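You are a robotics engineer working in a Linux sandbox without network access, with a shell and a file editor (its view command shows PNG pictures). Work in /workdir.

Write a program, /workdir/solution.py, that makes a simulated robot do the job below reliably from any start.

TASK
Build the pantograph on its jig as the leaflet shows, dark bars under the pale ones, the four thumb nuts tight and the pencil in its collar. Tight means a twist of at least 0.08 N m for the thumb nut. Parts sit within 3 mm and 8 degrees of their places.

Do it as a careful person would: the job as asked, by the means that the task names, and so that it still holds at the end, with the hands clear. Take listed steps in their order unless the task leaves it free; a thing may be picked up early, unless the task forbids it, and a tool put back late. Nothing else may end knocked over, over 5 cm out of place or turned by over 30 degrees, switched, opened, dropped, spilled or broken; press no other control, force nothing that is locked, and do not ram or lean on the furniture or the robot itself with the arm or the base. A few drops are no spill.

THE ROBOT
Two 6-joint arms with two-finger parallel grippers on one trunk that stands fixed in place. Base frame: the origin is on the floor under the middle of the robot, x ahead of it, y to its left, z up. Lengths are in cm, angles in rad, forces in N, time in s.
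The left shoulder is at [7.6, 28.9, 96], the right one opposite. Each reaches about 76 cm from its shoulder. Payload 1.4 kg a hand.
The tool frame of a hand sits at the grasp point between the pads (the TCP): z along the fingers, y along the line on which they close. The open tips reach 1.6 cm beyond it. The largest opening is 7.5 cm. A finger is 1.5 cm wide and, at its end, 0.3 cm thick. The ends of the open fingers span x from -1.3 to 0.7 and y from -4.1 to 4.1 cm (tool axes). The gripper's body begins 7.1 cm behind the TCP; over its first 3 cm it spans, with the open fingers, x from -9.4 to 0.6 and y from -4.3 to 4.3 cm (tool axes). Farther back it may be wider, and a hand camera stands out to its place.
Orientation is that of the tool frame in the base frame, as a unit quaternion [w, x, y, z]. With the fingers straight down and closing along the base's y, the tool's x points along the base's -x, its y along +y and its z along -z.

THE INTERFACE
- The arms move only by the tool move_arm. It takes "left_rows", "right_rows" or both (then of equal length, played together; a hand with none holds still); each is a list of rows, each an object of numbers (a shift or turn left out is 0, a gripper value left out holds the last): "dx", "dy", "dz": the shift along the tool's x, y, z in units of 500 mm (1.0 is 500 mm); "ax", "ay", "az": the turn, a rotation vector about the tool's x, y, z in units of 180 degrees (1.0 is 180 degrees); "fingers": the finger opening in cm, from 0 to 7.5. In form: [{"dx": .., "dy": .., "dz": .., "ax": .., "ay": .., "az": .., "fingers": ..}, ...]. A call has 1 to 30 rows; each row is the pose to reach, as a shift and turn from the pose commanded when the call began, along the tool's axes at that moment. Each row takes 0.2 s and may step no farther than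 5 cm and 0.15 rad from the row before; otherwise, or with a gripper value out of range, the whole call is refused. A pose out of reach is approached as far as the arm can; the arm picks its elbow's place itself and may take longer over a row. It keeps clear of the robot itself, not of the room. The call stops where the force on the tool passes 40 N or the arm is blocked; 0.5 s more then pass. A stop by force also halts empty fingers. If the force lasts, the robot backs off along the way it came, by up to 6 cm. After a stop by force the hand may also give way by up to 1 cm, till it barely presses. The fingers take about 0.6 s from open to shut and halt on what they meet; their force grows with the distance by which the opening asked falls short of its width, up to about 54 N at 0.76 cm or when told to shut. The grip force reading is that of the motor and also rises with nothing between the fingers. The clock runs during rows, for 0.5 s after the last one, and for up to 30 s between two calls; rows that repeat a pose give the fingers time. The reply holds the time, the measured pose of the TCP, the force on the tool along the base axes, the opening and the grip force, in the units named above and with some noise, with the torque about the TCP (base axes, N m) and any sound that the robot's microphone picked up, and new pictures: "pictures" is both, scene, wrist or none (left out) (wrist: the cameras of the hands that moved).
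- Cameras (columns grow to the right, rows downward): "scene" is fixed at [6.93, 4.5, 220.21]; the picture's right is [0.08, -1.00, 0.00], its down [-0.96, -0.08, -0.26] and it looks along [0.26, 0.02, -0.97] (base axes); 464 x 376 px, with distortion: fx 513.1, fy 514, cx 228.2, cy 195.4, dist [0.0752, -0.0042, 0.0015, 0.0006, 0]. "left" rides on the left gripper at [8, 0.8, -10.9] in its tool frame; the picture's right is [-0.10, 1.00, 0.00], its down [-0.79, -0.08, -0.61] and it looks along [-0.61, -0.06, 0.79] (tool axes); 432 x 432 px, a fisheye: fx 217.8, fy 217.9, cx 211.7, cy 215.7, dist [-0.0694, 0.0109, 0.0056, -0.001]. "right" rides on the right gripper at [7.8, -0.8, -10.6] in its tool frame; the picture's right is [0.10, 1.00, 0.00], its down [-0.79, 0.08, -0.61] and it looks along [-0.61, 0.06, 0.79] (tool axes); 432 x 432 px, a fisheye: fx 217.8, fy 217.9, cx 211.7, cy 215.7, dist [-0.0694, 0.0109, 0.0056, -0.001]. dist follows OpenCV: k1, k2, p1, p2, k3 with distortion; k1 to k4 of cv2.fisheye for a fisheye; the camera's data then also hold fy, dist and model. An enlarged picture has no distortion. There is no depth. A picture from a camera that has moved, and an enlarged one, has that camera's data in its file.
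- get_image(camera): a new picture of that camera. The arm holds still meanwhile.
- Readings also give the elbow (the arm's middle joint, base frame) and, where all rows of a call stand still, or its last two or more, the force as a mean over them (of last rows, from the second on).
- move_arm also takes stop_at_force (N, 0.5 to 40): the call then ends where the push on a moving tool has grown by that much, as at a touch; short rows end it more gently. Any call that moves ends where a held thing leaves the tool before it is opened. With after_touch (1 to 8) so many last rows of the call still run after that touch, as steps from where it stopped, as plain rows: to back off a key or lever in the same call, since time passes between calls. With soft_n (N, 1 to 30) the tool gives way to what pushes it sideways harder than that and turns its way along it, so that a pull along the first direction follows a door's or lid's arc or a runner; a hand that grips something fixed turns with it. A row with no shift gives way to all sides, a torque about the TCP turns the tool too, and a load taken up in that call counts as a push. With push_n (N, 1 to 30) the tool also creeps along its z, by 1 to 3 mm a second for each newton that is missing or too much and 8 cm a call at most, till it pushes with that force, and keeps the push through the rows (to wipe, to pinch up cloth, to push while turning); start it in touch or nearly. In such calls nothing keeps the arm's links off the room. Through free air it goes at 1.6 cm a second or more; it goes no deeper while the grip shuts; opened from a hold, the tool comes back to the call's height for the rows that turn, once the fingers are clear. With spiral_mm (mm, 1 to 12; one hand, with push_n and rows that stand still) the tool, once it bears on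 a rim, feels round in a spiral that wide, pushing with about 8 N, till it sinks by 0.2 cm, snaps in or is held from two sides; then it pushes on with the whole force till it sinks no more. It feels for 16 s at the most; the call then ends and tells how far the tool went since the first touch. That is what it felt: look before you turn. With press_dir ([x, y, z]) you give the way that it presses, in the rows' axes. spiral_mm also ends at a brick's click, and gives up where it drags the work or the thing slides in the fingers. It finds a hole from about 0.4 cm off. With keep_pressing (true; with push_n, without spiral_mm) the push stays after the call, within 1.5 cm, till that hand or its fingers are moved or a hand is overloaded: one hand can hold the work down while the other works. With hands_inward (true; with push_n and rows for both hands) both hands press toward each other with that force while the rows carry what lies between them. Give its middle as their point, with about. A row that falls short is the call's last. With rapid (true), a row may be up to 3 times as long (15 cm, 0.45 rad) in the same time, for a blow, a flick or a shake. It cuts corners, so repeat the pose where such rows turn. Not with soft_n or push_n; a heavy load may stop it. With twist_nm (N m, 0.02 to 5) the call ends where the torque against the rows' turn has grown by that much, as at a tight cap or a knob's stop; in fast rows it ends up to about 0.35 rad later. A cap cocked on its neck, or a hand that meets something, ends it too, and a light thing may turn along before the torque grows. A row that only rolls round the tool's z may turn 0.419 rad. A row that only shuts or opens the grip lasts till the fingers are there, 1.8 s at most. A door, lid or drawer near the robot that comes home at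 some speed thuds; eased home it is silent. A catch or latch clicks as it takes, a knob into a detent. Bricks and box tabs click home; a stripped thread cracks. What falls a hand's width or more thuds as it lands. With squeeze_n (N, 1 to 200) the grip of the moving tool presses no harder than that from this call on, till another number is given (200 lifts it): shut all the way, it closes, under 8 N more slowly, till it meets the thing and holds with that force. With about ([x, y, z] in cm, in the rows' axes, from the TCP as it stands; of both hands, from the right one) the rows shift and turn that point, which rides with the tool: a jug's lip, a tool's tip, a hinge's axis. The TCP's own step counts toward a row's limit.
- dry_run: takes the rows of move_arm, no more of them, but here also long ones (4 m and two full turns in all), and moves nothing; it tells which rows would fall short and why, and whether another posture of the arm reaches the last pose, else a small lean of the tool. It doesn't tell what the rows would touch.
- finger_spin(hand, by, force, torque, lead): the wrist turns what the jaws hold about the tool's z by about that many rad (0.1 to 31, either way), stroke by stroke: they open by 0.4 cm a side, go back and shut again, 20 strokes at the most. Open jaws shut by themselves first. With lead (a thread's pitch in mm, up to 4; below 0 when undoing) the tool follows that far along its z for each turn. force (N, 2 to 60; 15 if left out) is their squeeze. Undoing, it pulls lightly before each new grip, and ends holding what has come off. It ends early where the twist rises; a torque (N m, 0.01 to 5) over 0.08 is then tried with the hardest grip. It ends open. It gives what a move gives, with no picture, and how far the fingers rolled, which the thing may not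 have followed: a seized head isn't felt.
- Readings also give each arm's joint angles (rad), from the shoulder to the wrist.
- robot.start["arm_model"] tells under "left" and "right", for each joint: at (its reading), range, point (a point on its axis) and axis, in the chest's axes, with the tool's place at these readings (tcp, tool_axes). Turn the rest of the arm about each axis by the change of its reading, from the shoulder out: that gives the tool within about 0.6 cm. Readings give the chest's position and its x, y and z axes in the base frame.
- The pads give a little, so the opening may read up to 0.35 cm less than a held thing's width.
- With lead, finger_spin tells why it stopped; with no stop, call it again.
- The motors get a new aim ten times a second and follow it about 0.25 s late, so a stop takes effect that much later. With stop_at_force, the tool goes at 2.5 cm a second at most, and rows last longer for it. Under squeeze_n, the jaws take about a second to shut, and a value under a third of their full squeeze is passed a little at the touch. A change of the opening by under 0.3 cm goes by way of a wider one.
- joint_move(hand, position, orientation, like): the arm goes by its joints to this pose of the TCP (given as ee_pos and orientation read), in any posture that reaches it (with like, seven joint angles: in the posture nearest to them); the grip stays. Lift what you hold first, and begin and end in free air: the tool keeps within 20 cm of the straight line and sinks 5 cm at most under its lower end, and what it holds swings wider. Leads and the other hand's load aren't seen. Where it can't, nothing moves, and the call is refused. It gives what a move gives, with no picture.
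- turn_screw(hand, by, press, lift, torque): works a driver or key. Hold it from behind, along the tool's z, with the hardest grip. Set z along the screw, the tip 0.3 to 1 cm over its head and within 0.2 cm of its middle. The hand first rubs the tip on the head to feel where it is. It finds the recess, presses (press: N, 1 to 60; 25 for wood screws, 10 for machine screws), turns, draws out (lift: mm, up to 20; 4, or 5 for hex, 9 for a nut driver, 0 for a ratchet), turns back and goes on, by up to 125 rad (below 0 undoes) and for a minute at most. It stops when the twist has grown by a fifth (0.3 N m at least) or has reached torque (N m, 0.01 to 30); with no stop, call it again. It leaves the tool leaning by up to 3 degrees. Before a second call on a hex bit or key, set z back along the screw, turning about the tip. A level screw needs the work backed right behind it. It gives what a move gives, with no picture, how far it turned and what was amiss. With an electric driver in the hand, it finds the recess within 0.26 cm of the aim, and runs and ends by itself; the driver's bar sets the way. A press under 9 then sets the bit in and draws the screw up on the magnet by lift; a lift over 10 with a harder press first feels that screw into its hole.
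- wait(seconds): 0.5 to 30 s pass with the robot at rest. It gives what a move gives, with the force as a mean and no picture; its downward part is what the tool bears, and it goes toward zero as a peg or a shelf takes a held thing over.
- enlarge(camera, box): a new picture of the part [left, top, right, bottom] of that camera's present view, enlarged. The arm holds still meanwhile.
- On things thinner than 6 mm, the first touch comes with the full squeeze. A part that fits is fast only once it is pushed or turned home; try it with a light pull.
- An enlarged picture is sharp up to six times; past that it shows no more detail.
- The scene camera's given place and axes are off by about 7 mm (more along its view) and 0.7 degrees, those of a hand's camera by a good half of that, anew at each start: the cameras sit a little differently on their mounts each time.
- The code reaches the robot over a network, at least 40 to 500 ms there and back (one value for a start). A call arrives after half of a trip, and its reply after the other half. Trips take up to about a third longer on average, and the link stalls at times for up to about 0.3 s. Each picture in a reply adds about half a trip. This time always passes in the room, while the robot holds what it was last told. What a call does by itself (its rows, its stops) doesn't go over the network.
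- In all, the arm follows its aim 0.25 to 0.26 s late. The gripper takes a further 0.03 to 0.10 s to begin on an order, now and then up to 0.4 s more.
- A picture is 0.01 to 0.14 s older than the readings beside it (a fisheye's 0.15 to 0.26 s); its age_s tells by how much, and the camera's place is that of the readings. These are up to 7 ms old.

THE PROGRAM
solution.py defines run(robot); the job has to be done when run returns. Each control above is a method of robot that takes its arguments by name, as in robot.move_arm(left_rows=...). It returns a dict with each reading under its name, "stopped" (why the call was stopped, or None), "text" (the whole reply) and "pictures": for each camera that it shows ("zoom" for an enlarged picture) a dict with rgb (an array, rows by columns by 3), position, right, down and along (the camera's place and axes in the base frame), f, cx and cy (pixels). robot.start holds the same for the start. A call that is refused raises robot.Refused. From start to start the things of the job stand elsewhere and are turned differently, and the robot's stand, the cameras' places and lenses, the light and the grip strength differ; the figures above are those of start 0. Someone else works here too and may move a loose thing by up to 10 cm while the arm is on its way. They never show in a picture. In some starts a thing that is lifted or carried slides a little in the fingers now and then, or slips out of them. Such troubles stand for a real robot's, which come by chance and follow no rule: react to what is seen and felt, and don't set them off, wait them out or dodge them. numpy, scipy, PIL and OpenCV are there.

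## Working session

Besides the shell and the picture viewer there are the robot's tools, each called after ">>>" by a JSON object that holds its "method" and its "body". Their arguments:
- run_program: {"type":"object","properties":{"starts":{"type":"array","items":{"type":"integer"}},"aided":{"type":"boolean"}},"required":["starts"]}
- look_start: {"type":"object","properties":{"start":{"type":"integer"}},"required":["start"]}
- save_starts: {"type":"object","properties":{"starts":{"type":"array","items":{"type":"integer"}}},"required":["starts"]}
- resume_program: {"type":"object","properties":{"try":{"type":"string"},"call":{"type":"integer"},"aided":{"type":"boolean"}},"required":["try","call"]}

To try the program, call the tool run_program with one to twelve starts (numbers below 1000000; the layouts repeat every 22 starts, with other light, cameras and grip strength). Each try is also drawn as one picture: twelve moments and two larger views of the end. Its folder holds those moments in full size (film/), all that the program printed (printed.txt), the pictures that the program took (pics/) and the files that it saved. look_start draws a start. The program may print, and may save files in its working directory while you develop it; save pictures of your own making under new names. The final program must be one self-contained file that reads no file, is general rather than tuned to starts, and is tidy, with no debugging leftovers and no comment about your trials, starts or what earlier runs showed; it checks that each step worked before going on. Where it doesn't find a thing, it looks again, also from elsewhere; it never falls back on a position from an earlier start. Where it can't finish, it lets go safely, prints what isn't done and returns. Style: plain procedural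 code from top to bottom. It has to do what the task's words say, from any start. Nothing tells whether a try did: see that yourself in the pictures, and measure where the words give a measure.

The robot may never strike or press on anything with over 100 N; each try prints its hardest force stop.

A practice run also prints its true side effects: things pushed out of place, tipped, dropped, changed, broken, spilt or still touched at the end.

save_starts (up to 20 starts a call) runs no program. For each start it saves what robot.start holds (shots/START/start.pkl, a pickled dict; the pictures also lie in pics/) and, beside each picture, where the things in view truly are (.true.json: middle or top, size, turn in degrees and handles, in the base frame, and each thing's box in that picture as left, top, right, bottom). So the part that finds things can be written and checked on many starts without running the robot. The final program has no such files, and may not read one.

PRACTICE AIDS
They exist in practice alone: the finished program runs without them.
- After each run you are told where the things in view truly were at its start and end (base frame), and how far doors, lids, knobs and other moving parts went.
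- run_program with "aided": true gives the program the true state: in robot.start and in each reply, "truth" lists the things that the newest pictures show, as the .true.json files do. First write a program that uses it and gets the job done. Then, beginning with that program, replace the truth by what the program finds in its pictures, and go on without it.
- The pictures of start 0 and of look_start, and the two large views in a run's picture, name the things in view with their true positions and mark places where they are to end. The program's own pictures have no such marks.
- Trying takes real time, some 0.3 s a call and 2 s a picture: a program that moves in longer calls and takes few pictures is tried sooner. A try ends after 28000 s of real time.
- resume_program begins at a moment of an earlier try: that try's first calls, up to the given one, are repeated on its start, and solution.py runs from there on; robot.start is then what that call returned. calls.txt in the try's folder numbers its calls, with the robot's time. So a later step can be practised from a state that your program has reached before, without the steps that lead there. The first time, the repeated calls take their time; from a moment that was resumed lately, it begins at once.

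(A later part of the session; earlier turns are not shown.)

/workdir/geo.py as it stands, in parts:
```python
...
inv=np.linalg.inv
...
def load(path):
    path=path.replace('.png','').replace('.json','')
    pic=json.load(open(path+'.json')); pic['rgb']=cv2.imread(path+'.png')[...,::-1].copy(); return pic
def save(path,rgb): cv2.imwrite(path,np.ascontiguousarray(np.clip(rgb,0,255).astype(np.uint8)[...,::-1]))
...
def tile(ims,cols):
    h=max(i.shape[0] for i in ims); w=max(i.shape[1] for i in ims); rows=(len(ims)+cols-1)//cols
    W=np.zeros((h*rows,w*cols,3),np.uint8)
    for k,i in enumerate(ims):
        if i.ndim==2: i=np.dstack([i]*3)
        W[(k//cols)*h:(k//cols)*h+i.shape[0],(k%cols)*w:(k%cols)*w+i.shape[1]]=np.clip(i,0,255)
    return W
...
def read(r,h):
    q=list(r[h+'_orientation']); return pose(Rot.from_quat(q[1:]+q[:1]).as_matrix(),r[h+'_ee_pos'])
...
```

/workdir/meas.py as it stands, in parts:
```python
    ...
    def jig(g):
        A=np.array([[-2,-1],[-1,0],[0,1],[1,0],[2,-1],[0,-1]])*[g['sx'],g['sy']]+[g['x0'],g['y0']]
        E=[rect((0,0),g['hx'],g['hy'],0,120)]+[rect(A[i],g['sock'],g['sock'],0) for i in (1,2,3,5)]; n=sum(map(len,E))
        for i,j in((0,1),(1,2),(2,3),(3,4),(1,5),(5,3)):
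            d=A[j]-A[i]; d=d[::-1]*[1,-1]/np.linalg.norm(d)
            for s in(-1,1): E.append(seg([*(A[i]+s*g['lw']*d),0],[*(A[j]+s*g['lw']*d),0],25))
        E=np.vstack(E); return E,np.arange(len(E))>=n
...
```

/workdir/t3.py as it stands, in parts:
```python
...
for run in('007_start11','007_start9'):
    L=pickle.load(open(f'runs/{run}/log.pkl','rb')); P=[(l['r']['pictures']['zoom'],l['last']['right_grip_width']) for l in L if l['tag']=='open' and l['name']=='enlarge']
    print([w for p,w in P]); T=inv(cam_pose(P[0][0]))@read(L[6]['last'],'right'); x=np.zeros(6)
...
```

View /workdir/tmp/a.png

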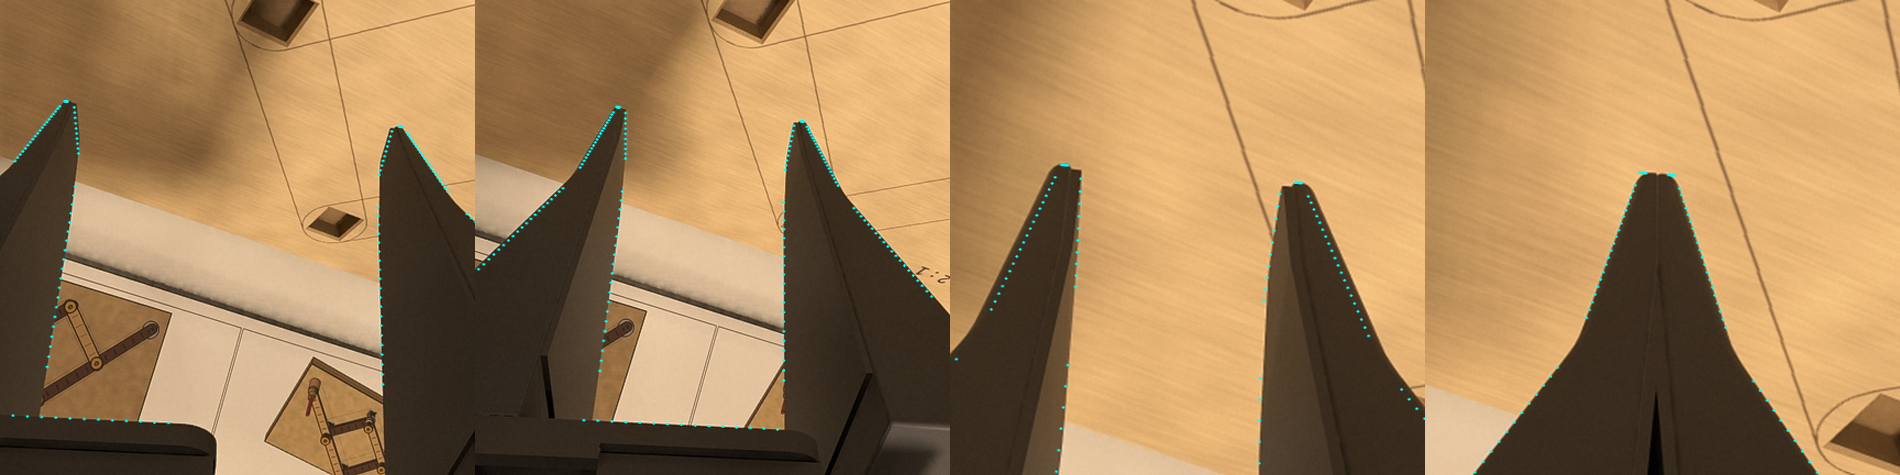

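```bash
cd /workdir && sed -i "s/and l\['name'\]=='enlarge'\]/and l['name']=='enlarge'][:3]/" t3.py && python3 t3.py
mkdir -p src && cat > src/10_geometry.py <<'EOF'


# ---------------------------------------------------------------- geometry

def pose(turn=None, place=(0, 0, 0)):
    T = np.eye(4)
    if turn is not None:
        T[:3, :3] = turn
    T[:3, 3] = place
    return T


def rotation(vector):
    return cv2.Rodrigues(np.array(vector, float))[0]


def rotation_vector(turn):
    return Rotation.from_matrix(turn).as_rotvec()


def upright(place, yaw=0.0):
    return pose(rotation([0, 0, yaw]), place)


def shift(x, y, z):
    return pose(None, (x, y, z))


def twist(v):
    """The pose of a shift v[:3] and a turn v[3:]."""
    return pose(rotation(v[3:6]), v[:3])


def untwist(T):
    return np.r_[T[:3, 3], rotation_vector(T[:3, :3])]


def difference(to, of):
    """Shift and turn, along the base axes, that lead from one pose to another."""
    return np.r_[to[:3, 3] - of[:3, 3], rotation_vector(to[:3, :3] @ of[:3, :3].T)]


def displaced(T, v):
    return pose(rotation(v[3:]) @ T[:3, :3], T[:3, 3] + v[:3])


def apply(T, points):
    return np.asarray(points, float) @ T[:3, :3].T + T[:3, 3]


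def adjoint(T):
    """Takes a small twist in the frame T to the frame that T is given in."""
    A = np.zeros((6, 6))
    A[:3, :3] = A[3:, 3:] = T[:3, :3]
    A[:3, 3:] = np.cross(T[:3, 3], T[:3, :3].T).T
    return A


def unit(v):
    v = np.asarray(v, float)
    return v / (norm(v, axis=-1, keepdims=True) + 1e-12)


def yaw_of(T):
    return np.arctan2(T[1, 0], T[0, 0])


def wrapped(angle, period=2 * np.pi):
    return (angle + period / 2) % period - period / 2


def spread(x, y, z, about_x, about_y, about_z):
    """A pose covariance from deviations in cm and degrees."""
    return np.diag(np.r_[x, y, z, np.radians([about_x, about_y, about_z])] ** 2)


# ---------------------------------------------------------------- cameras

def given_camera(pic):
    axes = np.array([pic["right"], pic["down"], pic["along"]], float).T
    return pose(Rotation.from_matrix(axes).as_matrix(), pic["position"])


def lens_scale(k, s):
    return 1 + s * (k[0] + s * (k[1] + s * (k[2] + s * k[3])))


def radial_lens(k, a, b):
    s = np.minimum(a * a + b * b, 4)
    scale = lens_scale([k[0], k[1], k[4], 0], s)
    return (a * scale + 2 * k[2] * a * b + k[3] * (s + 2 * a * a),
            b * scale + k[2] * (s + 2 * b * b) + 2 * k[3] * a * b)


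def project(pic, points):
    """Pixels of points given in the camera's frame."""
    x, y, z = np.moveaxis(np.asarray(points, float), -1, 0)
    if pic.get("model") == "fisheye":
        r = np.hypot(x, y) + 1e-12
        angle = np.minimum(np.arctan2(r, z), 1.7)
        scale = angle * lens_scale(pic["dist"], angle * angle) / r
        a, b = x * scale, y * scale
    else:
        a, b = x / np.maximum(z, 1e-2), y / np.maximum(z, 1e-2)
        if "dist" in pic:
            a, b = radial_lens(pic["dist"], a, b)
    return np.stack([pic["f"] * a + pic["cx"], pic.get("fy", pic["f"]) * b + pic["cy"]], -1)


def rays(pic, pixels):
    """Unit directions, in the camera's frame, of pixels."""
    pixels = np.asarray(pixels, float)
    a = (pixels[..., 0] - pic["cx"]) / pic["f"]
    b = (pixels[..., 1] - pic["cy"]) / pic.get("fy", pic["f"])
    if pic.get("model") == "fisheye":
        angle = r = np.hypot(a, b) + 1e-12
        for _ in range(8):
            angle = r / lens_scale(pic["dist"], angle * angle)
        return np.stack([a / r * np.sin(angle), b / r * np.sin(angle), np.cos(angle)], -1)
    x, y = a, b
    for _ in range(6 if "dist" in pic else 0):
        u, v = radial_lens(pic["dist"], x, y)
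        x, y = x + a - u, y + b - v
    return unit(np.stack([x, y, np.ones_like(x)], -1))


def in_picture(pic, pixels, margin=3):
    rows, columns = pic["rgb"].shape[:2]
    u, v = pixels[..., 0], pixels[..., 1]
    inside = (u > margin) & (v > margin) & (u < columns - 1 - margin) & (v < rows - 1 - margin)
    if pic.get("model") == "fisheye":
        inside &= np.hypot(u - pic["cx"], v - pic["cy"]) < 1.02 * pic["f"] - margin
    return inside


def sample(image, pixels):
    pixels = np.asarray(pixels, np.float32)
    return cv2.remap(image, pixels[..., 0], pixels[..., 1], cv2.INTER_CUBIC, borderMode=cv2.BORDER_REPLICATE)
EOF
cat > src/00_head.py <<'EOF'
"""Builds the pantograph on its jig."""
import itertools

import cv2
import numpy as np
from numpy.linalg import inv, norm
from scipy.spatial import ConvexHull
from scipy.spatial.transform import Rotation

TABLE = 74.0                      # height of the table top
PITCH = 11.2                      # from hole to hole in a bar
BOARD, SOCKET_FLOOR = 2.0, 1.2    # heights on the jig, above the table
BLOCK, STUD = 2.4, 4.55           # heights on a post
BAR = 0.6                         # thickness of a bar
NUT = 1.4                         # height of a nut
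PENCIL = 8.5                      # length of the pencil
POINTS = {name: np.array([7.8 * i, 8.037 * j + 0.5]) for name, (i, j) in dict(
    anchor=(-2, -1), left=(-1, 0), apex=(0, 1), right=(1, 0), ring=(2, -1), base=(0, -1)).items()}
SOCKETS = ("apex", "left", "right", "base")
BARS = {"long dark bar": ("anchor", "left", "apex"), "short dark bar": ("base", "right"),
        "short pale bar": ("left", "base"), "long pale bar": ("apex", "right", "ring")}

# Colours, as logarithms of their ratios to the table's.
WOOD, DARK_WOOD = np.log([1.06, 0.93, 0.73]), np.log([0.60, 0.44, 0.40])
BLACK, STEEL = np.log([0.25, 0.24, 0.25]), np.log([0.72, 0.70, 0.68])
BRASS, RED = np.log([0.80, 0.62, 0.24]), np.log([0.90, 0.32, 0.25])
EOF
cat > src/20_shapes.py <<'EOF'


# ---------------------------------------------------------------- shapes
# A shape is a list of convex solids and a table of points along its edges. A row of the table holds
# the point, the edge's direction, the normals and colours of the faces left and right of it, the
# length that the point stands for, the width of a printed line (else 0) and how true the edge is.

def shaded(colour, normal):
    return colour + (normal[2] - 1) * np.array([0.30, 0.34, 0.40])


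def edge_points(a, b, normals, colours, step, width=0.0, slack=0.015):
    a, b = np.array(a, float), np.array(b, float)
    count = max(1, int(round(norm(b - a) / step)))
    points = a + (b - a) * (np.arange(count)[:, None] + 0.5) / count
    rest = np.r_[unit(b - a), normals[0], normals[1], colours[0], colours[1], norm(b - a) / count, width, slack]
    return np.c_[points, np.tile(rest, (count, 1))]


def solid(corners, colour, step=0.15, slack=0.015, matt=True, where=None):
    """The convex hull of some corners; where(points) picks the edge points that are to be used."""
    corners = np.array(corners, float)
    hull = ConvexHull(corners)
    normals = hull.equations[:, :3]
    table = []
    for face, (triangle, neighbours) in enumerate(zip(hull.simplices, hull.neighbors)):
        for k, other in enumerate(neighbours):
            if other > face and normals[face] @ normals[other] < 0.9999:
                a, b = corners[triangle[k - 2]], corners[triangle[k - 1]]
                if (b - a) @ np.cross(normals[face], normals[other]) < 0:
                    a, b = b, a
                pair = normals[[face, other]]
                table.append(edge_points(a, b, pair, [shaded(colour, n) if matt else colour for n in pair],
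                                         step, slack=slack))
    table = np.vstack(table)
    middle = corners.mean(0)
    body = dict(planes=np.unique(hull.equations.round(5), axis=0), colour=colour, middle=middle,
                radius=norm(corners - middle, axis=1).max(), corners=corners)
    return [body], table if where is None else table[where(table[:, :3])]


def mark(line, inner, outer, step=0.15, width=0.0, normal=(0, 0, 1), slack=0.01):
    """A line on a surface, with one colour to its left (or, with a width, on it) and one beside."""
    return [], np.vstack([edge_points(a, b, (normal, normal), (inner, outer), step, width, slack)
                          for a, b in zip(line[:-1], line[1:])])


def shape(*pieces):
    return dict(solids=[s for solids, _ in pieces for s in solids], edges=np.vstack([e for _, e in pieces]))


def circle(radius, z, middle=(0, 0), count=24):
    angles = np.linspace(0, 2 * np.pi, count + 1)
    radius /= np.cos(np.pi / count)
    return np.c_[middle[0] + radius * np.cos(angles), middle[1] + radius * np.sin(angles), np.full(count + 1, z)]


def turned(profile, middle=(0, 0), count=24):
    return np.vstack([circle(radius, z, middle, count)[:-1] for radius, z in profile])


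def box(xs, ys, zs):
    return list(itertools.product(xs, ys, zs))


def jig_shape():
    anchor, ring = POINTS["anchor"], POINTS["ring"]
    pieces = [solid(box((-18.48, 18.48), (-11.47, 11.47), (0.15, BOARD - 0.02)), WOOD, 0.5, 0.05,
                    where=lambda p: p[:, 2] > 1.9),
              solid(turned([(1.6, BOARD), (1.6, 2.35), (0.9, 2.58)], anchor), STEEL, 0.4, 0.05, False),
              solid(turned([(0.9, 2.5), (0.9, 3.6)], anchor), STEEL, 0.4, 0.05, False),
              solid(turned([(0.28, 3.6), (0.28, 4.72), (0.18, 4.9)], anchor, 16), STEEL, 0.2, 0.03, False),
              solid(turned([(1.2, BOARD), (1.2, 4.18)], ring), WOOD, 0.3, 0.03),
              mark(circle(0.63, 4.18, ring), WOOD - 0.8, WOOD, slack=0.02)]
    for names in BARS.values():
        a, b = POINTS[names[0]], POINTS[names[-1]]
        across = unit(b - a)[::-1] * [1.405, -1.405]
        for side in (across, -across):
            pieces.append(mark([[*(a + side), BOARD], [*(b + side), BOARD]], WOOD - 0.6, WOOD, 0.4, 0.035))
    for name in SOCKETS:
        for k in range(4):
            T = upright([*POINTS[name], BOARD], k * np.pi / 2)
            chamfer = T[:3, :3] @ unit([-1, 0, 0.75])
            pieces.append(mark(apply(T, [[0.85, -0.7, -0.2], [0.85, 0.7, -0.2]]), WOOD - 0.45, WOOD, 0.2,
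                               normal=chamfer, slack=0.04))
            pieces.append(mark(apply(T, [[1, -0.8, 0], [1, 0.8, 0]]), WOOD - 0.45, WOOD, 0.2,
                               normal=-chamfer, slack=0.015))
    return shape(*pieces)


def post_shape():
    block = [(x * a, y * b, z) for x in (-1, 1) for y in (-1, 1)
             for a, b in ((0.785, 0.785),) for z in (0.015, BLOCK - 0.015)]
    return shape(solid(block, BLACK, matt=False),
                 solid(turned([(0.3, BLOCK), (0.3, 3.5), (0.275, 4.38), (0.18, STUD)], count=16), STEEL,
                       0.1, 0.02, False))


def nut_shape():
    return shape(solid(turned([(1.02, 0.5), (1.11, 0.6), (1.11, 1.29), (1.0, NUT)], count=36), BRASS, matt=False),
                 solid(turned([(0.7, 0), (0.7, 0.5)]), BRASS, matt=False),
                 mark(circle(0.33, NUT, count=16), BRASS - [0.6, 0.6, 0.1], BRASS))


def bar_shape(name):
    holes = (np.arange(len(BARS[name])) - (len(BARS[name]) - 1) / 2) * PITCH
    colour, ink = (DARK_WOOD, WOOD) if "dark" in name else (WOOD, BLACK)
    ends = [turned([(0.99, 0.01), (0.99, BAR - 0.01)], (x, 0)) for x in (holes[0] - 0.25, holes[-1] + 0.25)]
    pieces = [solid(np.vstack(ends), colour, 0.3, 0.025)]
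    for x, point in zip(holes, BARS[name]):
        if point == "ring":
            pieces += [solid(turned([(0.8, BAR), (0.8, 1.97)], (x, 0)), BRASS, matt=False),
                       mark(circle(0.41, 2.0, (x, 0), 16), BRASS - [0.7, 0.7, 0.2], BRASS)]
        else:
            pieces += [mark(circle(0.6, BAR, (x, 0)), BRASS, colour),
                       mark(circle(0.35, BAR, (x, 0), 16), colour - 0.5, BRASS, slack=0.02)]
    for k in range(6 * (len(holes) - 1)):
        if k % 6:
            x = holes[0] + k * PITCH / 6
            pieces.append(mark([[x, -0.45, BAR], [x, 0.45, BAR]], ink, colour, width=0.07))
    return shape(*pieces)


def hand_shape(opening):
    """The fingers and the gripper's body, in the tool frame."""
    pieces = [solid(box((-9, 0.6), (-4.8, 4.8), (-9, -6.1)), BLACK, where=lambda p: p[:, 2] > 0),
              solid(box((-7.5, -1), (-3, 3), (-19, -9)), BLACK, where=lambda p: p[:, 2] > 0)]
    for side in (-1, 1):
        for corners in FINGER:
            corners = (np.array(corners) + [0, opening / 2, 0]) * [1, side, 1]
            pieces.append(solid(corners, BLACK, 0.1, matt=False, where=lambda p: (p[:, 2] > -3.9) & (p[:, 0] > -4)))
    return shape(*pieces)
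EOF
```

```text
[7.5, 4.0, 2.0]
[ 0.206 -0.024  0.134  0.002  0.016 -0.001]
[7.5, 4.0, 2.0]
[-0.23  -0.153 -0.327  0.003  0.007 -0.004]
{'t0': 0.261, 't1': 0.768, 'z1': -1.22, 't2': 1.942, 'y0': 0.01, 'y1': 0.2, 'xb': -0.798, 'xc': -4.6, 'zr': -6.341, 'yt': 0.14} [ 0.144 -0.017  0.258  0.002  0.004 -0.001 -0.296 -0.148 -0.202  0.003 -0.004 -0.005] 0.25656985526672293
```

```bash
cd /workdir && python3 - <<'EOF'
s=open('src/20_shapes.py').read()
s=s[:s.index('def hand_shape')]+'''@functools.cache
def hand_shape(opening):
    """The fingers and the gripper's body, in the tool frame."""
    pieces = [solid(box((-9, 0.6), (-4.8, 4.8), (-9, -6.3)), BLACK, where=lambda p: p[:, 2] > 0),
              solid(box((-7.5, -1), (-3, 3), (-19, -9)), BLACK, where=lambda p: p[:, 2] > 0)]
    # Sections of a finger: z, front, back, inner face, outer face at the front and at the back.
    cuts = [(1.6, 0.5, -0.74, 0.01, 0.24, 0.24), (1.52, 0.6, -0.8, 0.015, 0.275, 0.24),
            (-1.22, 0.6, -3.28, 0.135, 0.77, 0.5), (-4.0, 0.6, -5.8, 0.258, 1.94, 0.7),
            (-6.3, 0.6, -9.4, 0.26, 2.6, 1.0)]
    for side in (-1, 1):
        for part in (cuts[:3], cuts[2:4], cuts[3:]):
            corners = [(x, side * (y + opening / 2), z) for z, front, back, inner, thick, thin in part
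                       for x, y in ((front, inner), (front, thick), (back, inner), (back, thin))]
            pieces.append(solid(corners, BLACK, 0.1, matt=False,
                                where=lambda p: (p[:, 2] > -3.9) & (p[:, 0] > -4)))
    return shape(*pieces)


SHAPES = {"jig": jig_shape(), "post": post_shape(), "nut": nut_shape(),
          "pencil": shape(solid(turned([(0.375, 1.2), (0.375, PENCIL)], count=16), RED, matt=False),
                          solid(turned([(0.03, 0), (0.37, 1.2)], count=16), WOOD, slack=0.05)),
          "block": shape(solid(turned([(2.19, 0), (2.19, 3.98)], count=36), WOOD, 0.3, 0.03)),
          **{name: bar_shape(name) for name in BARS}}
'''
s=s.replace('''    block = [(x * a, y * b, z) for x in (-1, 1) for y in (-1, 1)
             for a, b in ((0.785, 0.785),) for z in (0.015, BLOCK - 0.015)]
    return shape(solid(block, BLACK, matt=False),''','''    return shape(solid(box((-0.785, 0.785), (-0.785, 0.785), (0.015, BLOCK - 0.015)), BLACK, matt=False),''')
open('src/20_shapes.py','w').write(s)
s=open('src/00_head.py').read().replace('import itertools','import functools\nimport itertools'); open('src/00_head.py','w').write(s)
EOF
cat > src/30_fit.py <<'EOF'


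# ---------------------------------------------------------------- fitting shapes to pictures

HUES = np.array([[1 / 3, 1 / 3, 1 / 3], [1.3, 0, -1.3], [-1, 2, -1]]).T    # lightness, warmth, greenness


def cast(points, bodies):
    """For points in the camera's frame: whether a body hides them, and the colour behind them."""
    distance, direction = norm(points, axis=1), unit(points)
    hidden, behind = np.zeros(len(points), bool), np.zeros((len(points), 3))
    nearest = np.full(len(points), np.inf)
    for form, T in bodies:
        eye, along = -T[:3, 3] @ T[:3, :3], direction @ T[:3, :3]
        for body in form["solids"]:
            to_middle = body["middle"] - eye
            near = np.flatnonzero(to_middle @ to_middle - (along @ to_middle) ** 2 < body["radius"] ** 2)
            if not len(near):
                continue
            slope = along[near] @ body["planes"][:, :3].T + 1e-12
            reach = -(body["planes"] @ np.r_[eye, 1]) / slope
            enter = np.where(slope < 0, reach, 0).max(1)
            leave = np.where(slope > 0, reach, np.inf).min(1)
            hidden[near] |= np.minimum(leave, distance[near]) - enter > 0.08 + body.get("hollows", 0)
            first = (leave - enter > 0.05) & (leave > distance[near] + 0.05) & (enter < nearest[near])
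            nearest[near[first]], behind[near[first]] = enter[first], body["colour"]
    return hidden, behind


def visible_edges(pics, frame, group, others):
    """Points (in the frame), directions, contrasts and sizes of the edges that should show."""
    rows = []
    for form, T in group:
        edges = form["edges"]
        view = inv(frame @ T)[:3, 3] - edges[:, :3]
        facing = np.c_[(view * edges[:, 6:9]).sum(1), (view * edges[:, 9:12]).sum(1)] > 0
        points = apply(T, edges[:, :3])
        keep = facing.any(1) & ~(facing.all(1) & (edges[:, 12] == edges[:, 15]))
        keep &= np.any([in_picture(pic, project(pic, apply(frame, points))) for pic in pics], 0)
        rows.append(np.c_[points, edges[:, 3:6] @ T[:3, :3].T, edges[:, 12:], facing][keep])
    rows = np.vstack(rows)
    hidden, behind = cast(apply(frame, rows[:, :3]), [(form, frame @ T) for form, T in group] + others)
    left = np.where(rows[:, 15:16] > 0, rows[:, 6:9], behind)
    right = np.where(rows[:, 16:17] > 0, rows[:, 9:12], behind)
    contrast = (right - left) @ HUES
    return np.c_[rows[:, :6], contrast, rows[:, 12:15]][~hidden & (norm(contrast, axis=1) > 0.15)]


def smooth_colours(pic):
    if "smooth" not in pic:
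        pic["smooth"] = cv2.GaussianBlur(pic["rgb"].astype(np.float32), (0, 0), 0.6)
    return pic["smooth"]


def edge_matches(pic, frame, edges, root):
    """Looks across each edge for the three best steps in colour. root spans the doubt about the frame."""
    edges = edges[in_picture(pic, project(pic, apply(frame, edges[:, :3])))]
    if not len(edges):
        return np.zeros((0, 14))
    points, contrast, (length, width, slack) = edges[:, :3], edges[:, 6:9], edges[:, 9:12].T
    pixels = project(pic, apply(frame, points))
    run = (project(pic, apply(frame, points + 1e-3 * edges[:, 3:6])) - pixels) / 1e-3
    along = unit(run)
    across = along[:, ::-1] * [-1, 1]
    lever = np.stack([((project(pic, apply(frame, points + 1e-3 * axis)) - pixels) * across).sum(1) / 1e-3
                      for axis in np.eye(3)], 1)
    jacobian = np.c_[lever, np.cross(points, lever)]
    scale = norm(lever, axis=1)
    reach = np.clip(2.5 * np.percentile(norm(jacobian @ root, axis=1), 80), 3, 70)
    step = np.maximum(0.5 if reach < 25 else 1.0, width * scale / 4)
    count = int(reach / step.min()) + 5
    offsets = np.arange(-count, count + 1) * step[:, None]
    line = pixels[:, None] + offsets[..., None] * across[:, None]
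    span = np.clip(length * norm(run, axis=1) / 3, 0.5, 2)[:, None, None] * along[:, None]
    profile = np.mean([sample(smooth_colours(pic), line + k * span) for k in (-1, 0, 1)], 0)
    hues, light = np.log(np.maximum(profile, 0) + 10) @ HUES, profile.sum(2)
    is_line = (width > 0)[:, None]
    change = np.where(is_line[..., None], (hues[:, 8:] + hues[:, :-8]) / 2 - hues[:, 4:-4], hues[:, 8:] - hues[:, :-8])
    sharp = np.where(is_line, (light[:, 7:-1] + light[:, 1:-7] - 2 * light[:, 4:-4]) * np.sign(contrast[:, :1]),
                     norm(profile[:, 6:-2] - profile[:, 2:-6], axis=2))
    agree = np.maximum((change * unit(contrast)[:, None]).sum(2), 0)
    lopsided = np.where(is_line, 0.5 * norm(hues[:, 8:] - hues[:, :-8], axis=2), 0)
    expected = norm(contrast, axis=1) * np.where(width > 0, np.clip(width * scale / 2.5, 0.1, 1), 1)
    score = np.minimum(agree / (0.6 * expected[:, None]), 1) ** 2
    score *= np.minimum(1.15 * agree / (np.hypot(norm(change, axis=2), 2 * lopsided) + 1e-6), 1) ** 2
    before, at, after = sharp[:, :-2], sharp[:, 1:-1], sharp[:, 2:]
    score = score[:, 1:-1] * ((at >= before) & (at > after))
    exact = offsets[:, 5:-5] + step[:, None] * np.clip(0.5 * (after - before) / (2 * at - before - after + 1e-6), -1, 1)
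    best = np.argsort(-score * np.exp(-0.5 * (exact / (reach + 1)) ** 2), axis=1)[:, :3]
    weight = np.minimum(length * norm(run, axis=1), 5) / 5 * np.minimum(norm(contrast, axis=1) / 0.4, 1)
    return np.c_[jacobian, np.take_along_axis(exact, best, 1), np.take_along_axis(score, best, 1), weight,
                 np.hypot(0.35, slack * scale)]


def settle(matches, root, start, tries):
    """The most likely change (in units of root) from the expected pose, its doubt and the share of edges met."""
    J = matches[:, :6] @ root
    offsets, scores = matches[:, 6:9] + (J @ start)[:, None], matches[:, 9:12]
    weight, noise = matches[:, 12], matches[:, 13]
    x = start + np.random.default_rng(0).normal(size=(tries, 6)) * (np.arange(tries) > 0)[:, None]
    widths = np.r_[0.5 * 0.7 ** np.arange(12), 0, 0] if tries > 1 else np.zeros(4)
    for width in widths:
        sigma = np.hypot(noise, width * norm(J, axis=1))
        likely = scores * np.exp(-0.5 * ((offsets - (x @ J.T)[..., None]) / (1.6 * sigma[:, None])) ** 2)
        share = likely / (likely.sum(2, keepdims=True) + 0.15) * (0.3 * weight / sigma ** 2)[:, None]
        information = np.eye(6) + (J.T * share.sum(2)[:, None]) @ J
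        x = np.linalg.solve(information, ((share * offsets).sum(2) @ J)[..., None])[..., 0]
    met = likely.max(2) @ weight
    k = np.argmax(met - 0.5 * (x * x).sum(1))
    return x[k], inv(information[k]), met[k] / weight.sum()


def fit(pics, frame, group, others, doubt):
    """Fits the pose, in the camera's frame, of a rigid group of shapes to pictures from one place.

    group holds shapes with their poses in the frame, others those of further bodies in the camera's;
    doubt is the covariance of the frame along its own axes. Gives pose, doubt and share of edges met.
    """
    root = np.linalg.cholesky(doubt + 1e-12 * np.eye(6))
    x, left, met = np.zeros(6), np.eye(6), 0.0
    for search, tries in ((1.0, 24), (0.25, 2), (0.0, 1), (0.0, 1)):
        now = frame @ twist(root @ x)
        edges = visible_edges(pics, now, group, others)
        window = root * search if search else 1.5 * root @ np.linalg.cholesky(left)
        matches = np.vstack([edge_matches(pic, now, edges, window) for pic in pics])
        if matches[:, 12].sum() < 2:
            return frame, doubt, 0.0
        x, left, met = settle(matches, root, x, tries, search)
    return frame @ twist(root @ x), root @ left @ root.T, met
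EOF
python3 - <<'EOF'
s=open('/workdir/src/30_fit.py').read()
s=s.replace("def settle(matches, root, start, tries):","def settle(matches, root, start, tries, search):")
s=s.replace("x = start + np.random","x = start + search * np.random")
s=s.replace("widths = np.r_[0.5 * 0.7 ** np.arange(12), 0, 0] if tries > 1 else np.zeros(4)\n    for width in widths:","for width in np.r_[0.5 * search * 0.7 ** np.arange(12 if search else 0), 0, 0, 0]:")
open('/workdir/src/30_fit.py','w').write(s)
s=open('/workdir/src/20_shapes.py').read()
s=s.replace("    for names in BARS.values():\n        a, b = POINTS","    pieces[0][0][0][\"hollows\"] = 0.6\n    for names in BARS.values():\n        a, b = POINTS")
open('/workdir/src/20_shapes.py','w').write(s)
EOF
cat > lib.py <<'EOF'
import glob,os,pickle,json,time
os.environ['OPENBLAS_NUM_THREADS']='1'
from geo import load,save,tile,plot,read,rz
for f in sorted(glob.glob('/workdir/src/*.py')): exec(compile(open(f).read(),f,'exec'))
def overlay(pic,frame,group,others,sc=1.5,im=None,col=(0,255,255)):
    if im is None: im=cv2.resize(pic['rgb'],None,fx=sc,fy=sc,interpolation=cv2.INTER_CUBIC)
    E=visible_edges([pic],frame,group,others)
    for p in project(pic,apply(frame,E[:,:3])): cv2.circle(im,tuple((((p+.5)*sc-.5)*16).astype(int).tolist()),8,col,-1,cv2.LINE_AA,4)
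    return im
def label(im,t): cv2.putText(im,str(t),(2,12),0,.45,(0,0,0),3); cv2.putText(im,str(t),(2,12),0,.45,(0,255,0)); return im
def true_pose(t): return upright([*t['centre'][:2],t['foot_top_z'][0]],np.radians(t['yaw']))
EOF
cat > t4.py <<'EOF'
from lib import *
ims=[];OUT={}
for run in('005_start10','005_start32','008_start9'):
  L=pickle.load(open(f'runs/{run}/log.pkl','rb')); J=true_pose(L[0]['r']['truth'][0])
  for h in('right','left'):
    ls=[l for l in L if l['name']=='move_arm' and h in l['r']['pictures']]
    if not ls: continue
    Ms=[]
    for l in ls[:3]:
        p=l['r']['pictures'][h]; M0=inv(given_camera(p))@read(l['r'],h)
        M,c,m=fit([p],M0,[(hand_shape(l['r'][h+'_grip_width']),pose())],[],spread(.3,.3,.3,.3,.3,.3)); print(untwist(inv(M0)@M),round(m,2)); Ms.append(M)
    M=Ms[0]; out=[]; t0=time.time()
    for k,l in enumerate(ls):
        p=l['r']['pictures'][h]; T=read(l['r'],h); o=[(hand_shape(l['r'][h+'_grip_width']),M)]; g=[(SHAPES['jig'],inv(T)@J)]
        F,c,m=fit([p],M,g,o,spread(.7,.7,.7,3,3,3))
        Tt=T@inv(F)@M; out.append(dict(T=T,Tt=Tt,c=c,m=m,r={k:v for k,v in l['r'].items() if k!='pictures'},cmd=l['cmd'][h],tag=l['tag']))
        if k%13==2: ims.append(label(overlay(p,F,g,o,1.1),f'{run} {h} {k} {m:.2f}'))
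    print(run,h,(time.time()-t0)/len(ls),np.array([o['m'] for o in out]).round(2)); OUT[run,h]=(L[0]['r']['arm_model'],out)
pickle.dump(OUT,open('tmp/cal.pkl','wb'))
save('tmp/a.png',tile(ims[:8],4))
EOF
python3 t4.py
```

```text
[-0.154  0.117 -0.081  0.001  0.001 -0.002] 0.87
[-0.15   0.149 -0.06   0.003  0.    -0.001] 0.83
[-0.135  0.109 -0.086  0.003 -0.001 -0.001] 0.93
005_start10 right 0.05727316783024715 [0.54 0.59 0.59 0.62 0.65 0.52 0.6  0.66 0.55 0.63 0.44 0.64 0.52 0.57 0.45 0.45 0.54 0.64 0.49 0.33 0.54 0.75 0.73 0.68 0.48 0.49]
[ 0.093  0.015 -0.21   0.005 -0.001 -0.002] 0.87
[ 0.1    0.014 -0.17   0.007 -0.001 -0.003] 0.85
[ 0.091  0.019 -0.17   0.006 -0.001 -0.002] 0.92
005_start10 left 0.05945881513448862 [0.65 0.76 0.75 0.72 0.75 0.76 0.63 0.64 0.64 0.8  0.78 0.5  0.63 0.69 0.74 0.66 0.77 0.6  0.66 0.57 0.8  0.63 0.65 0.67 0.63 0.66]
[ 0.285 -0.339 -0.61  -0.003  0.001  0.001] 0.87
[ 0.315 -0.342 -0.631 -0.    -0.     0.001] 0.82
[ 0.306 -0.307 -0.607  0.    -0.     0.001] 0.91
005_start32 right 0.052686287806584284 [0.58 0.73 0.7  0.68 0.67 0.57 0.68 0.74 0.62 0.67 0.63 0.72 0.58 0.62 0.63 0.63 0.65 0.68 0.64 0.51 0.6  0.78 0.79 0.8  0.62 0.61]
[-0.182  0.073  0.221  0.    -0.002 -0.   ] 0.89
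[-0.186  0.052  0.209  0.001 -0.002 -0.001] 0.87
[-0.175  0.061  0.213  0.002 -0.002 -0.001] 0.93
005_start32 left 0.05232974199148325 [0.61 0.69 0.73 0.69 0.74 0.76 0.64 0.62 0.6  0.79 0.72 0.5  0.64 0.62 0.72 0.63 0.77 0.6  0.54 0.57 0.76 0.61 0.62 0.64 0.6  0.62]
[-0.263 -0.183 -0.271  0.004 -0.003 -0.003] 0.86
[-0.305 -0.163 -0.21   0.003 -0.002 -0.002] 0.83
[-0.346 -0.155 -0.121  0.003 -0.002 -0.002] 0.89
008_start9 right 0.05413030584653219 [0.55 0.66 0.66 0.68 0.66 0.66 0.65 0.65 0.66 0.57 0.66 0.63 0.66 0.67 0.64 0.66 0.65 0.64 0.66 0.66 0.66 0.66 0.67 0.67]
```

View /workdir/tmp/a.png

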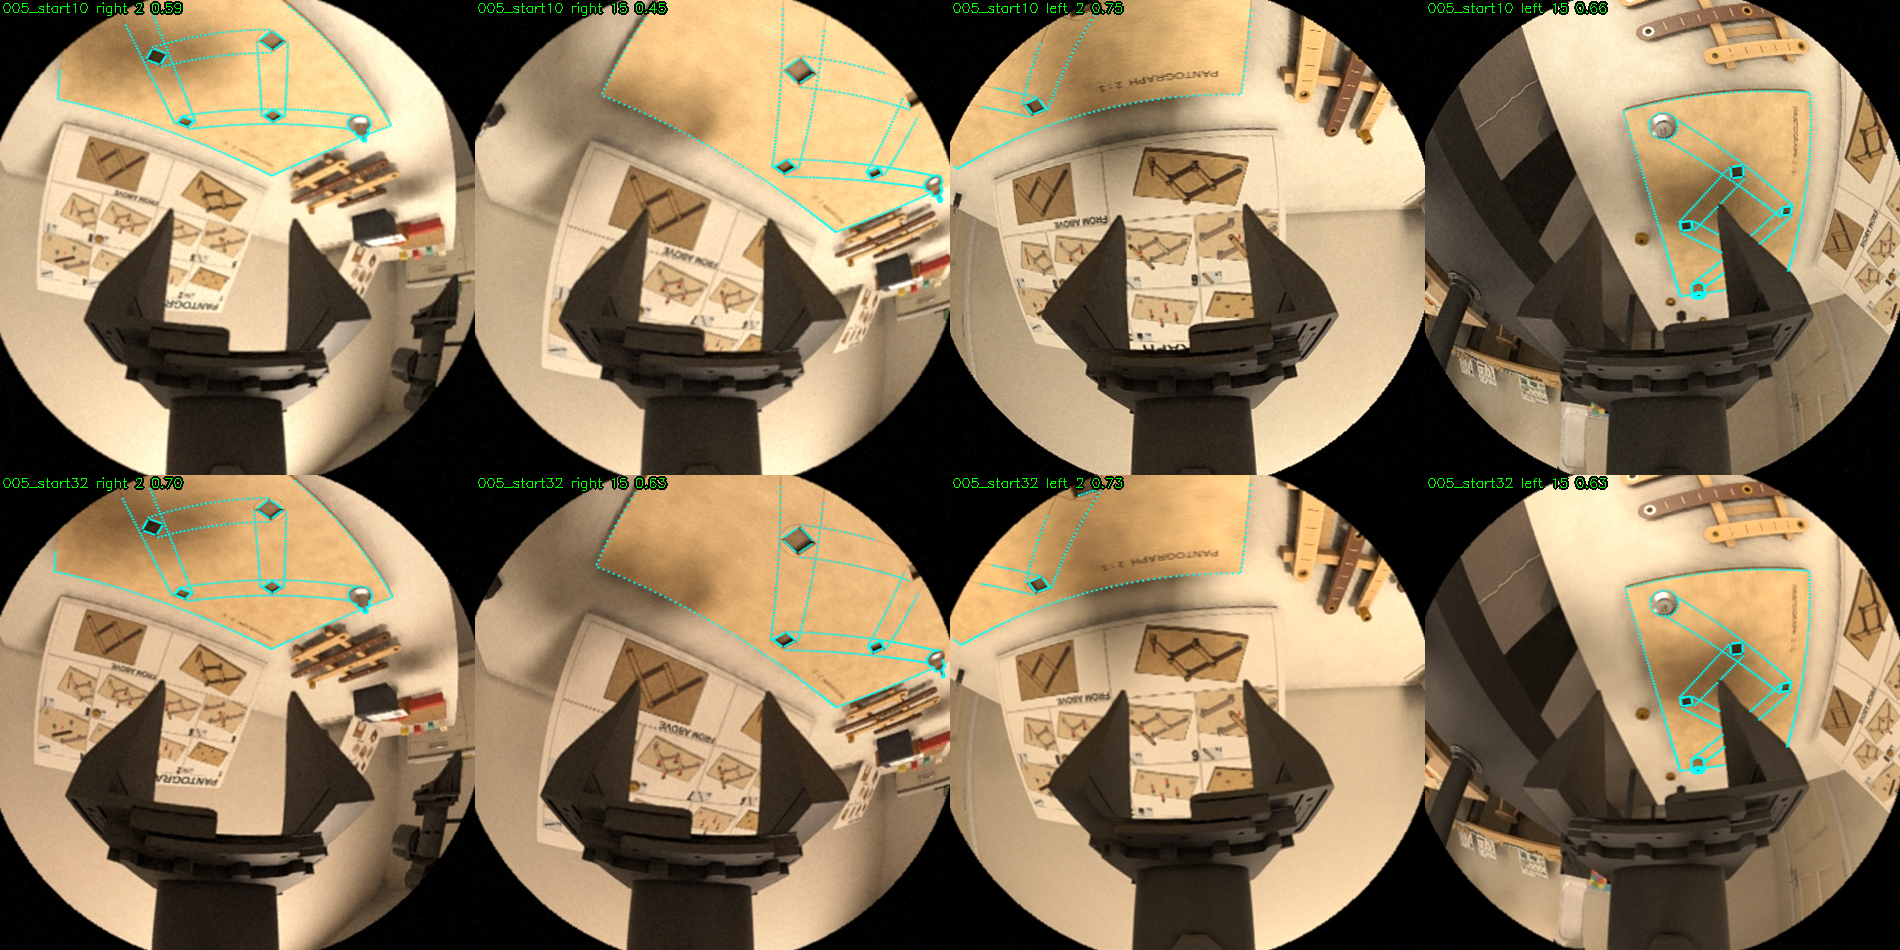

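```bash
cd /workdir; ls; wc -l src/*.py *.py
```

```text
exp_head.py
geo.py
lib.py
meas.py
mont.py
pics
runs
shots
solution.py
src
start0
t1.py
t2.py
t3.py
t4.py
tmp
   27 src/00_head.py
  138 src/10_geometry.py
  145 src/20_shapes.py
  128 src/30_fit.py
   86 exp_head.py
   87 geo.py
   11 lib.py
   47 meas.py
   13 mont.py
  114 solution.py
   22 t1.py
   18 t2.py
   27 t3.py
   20 t4.py
  883 total
```

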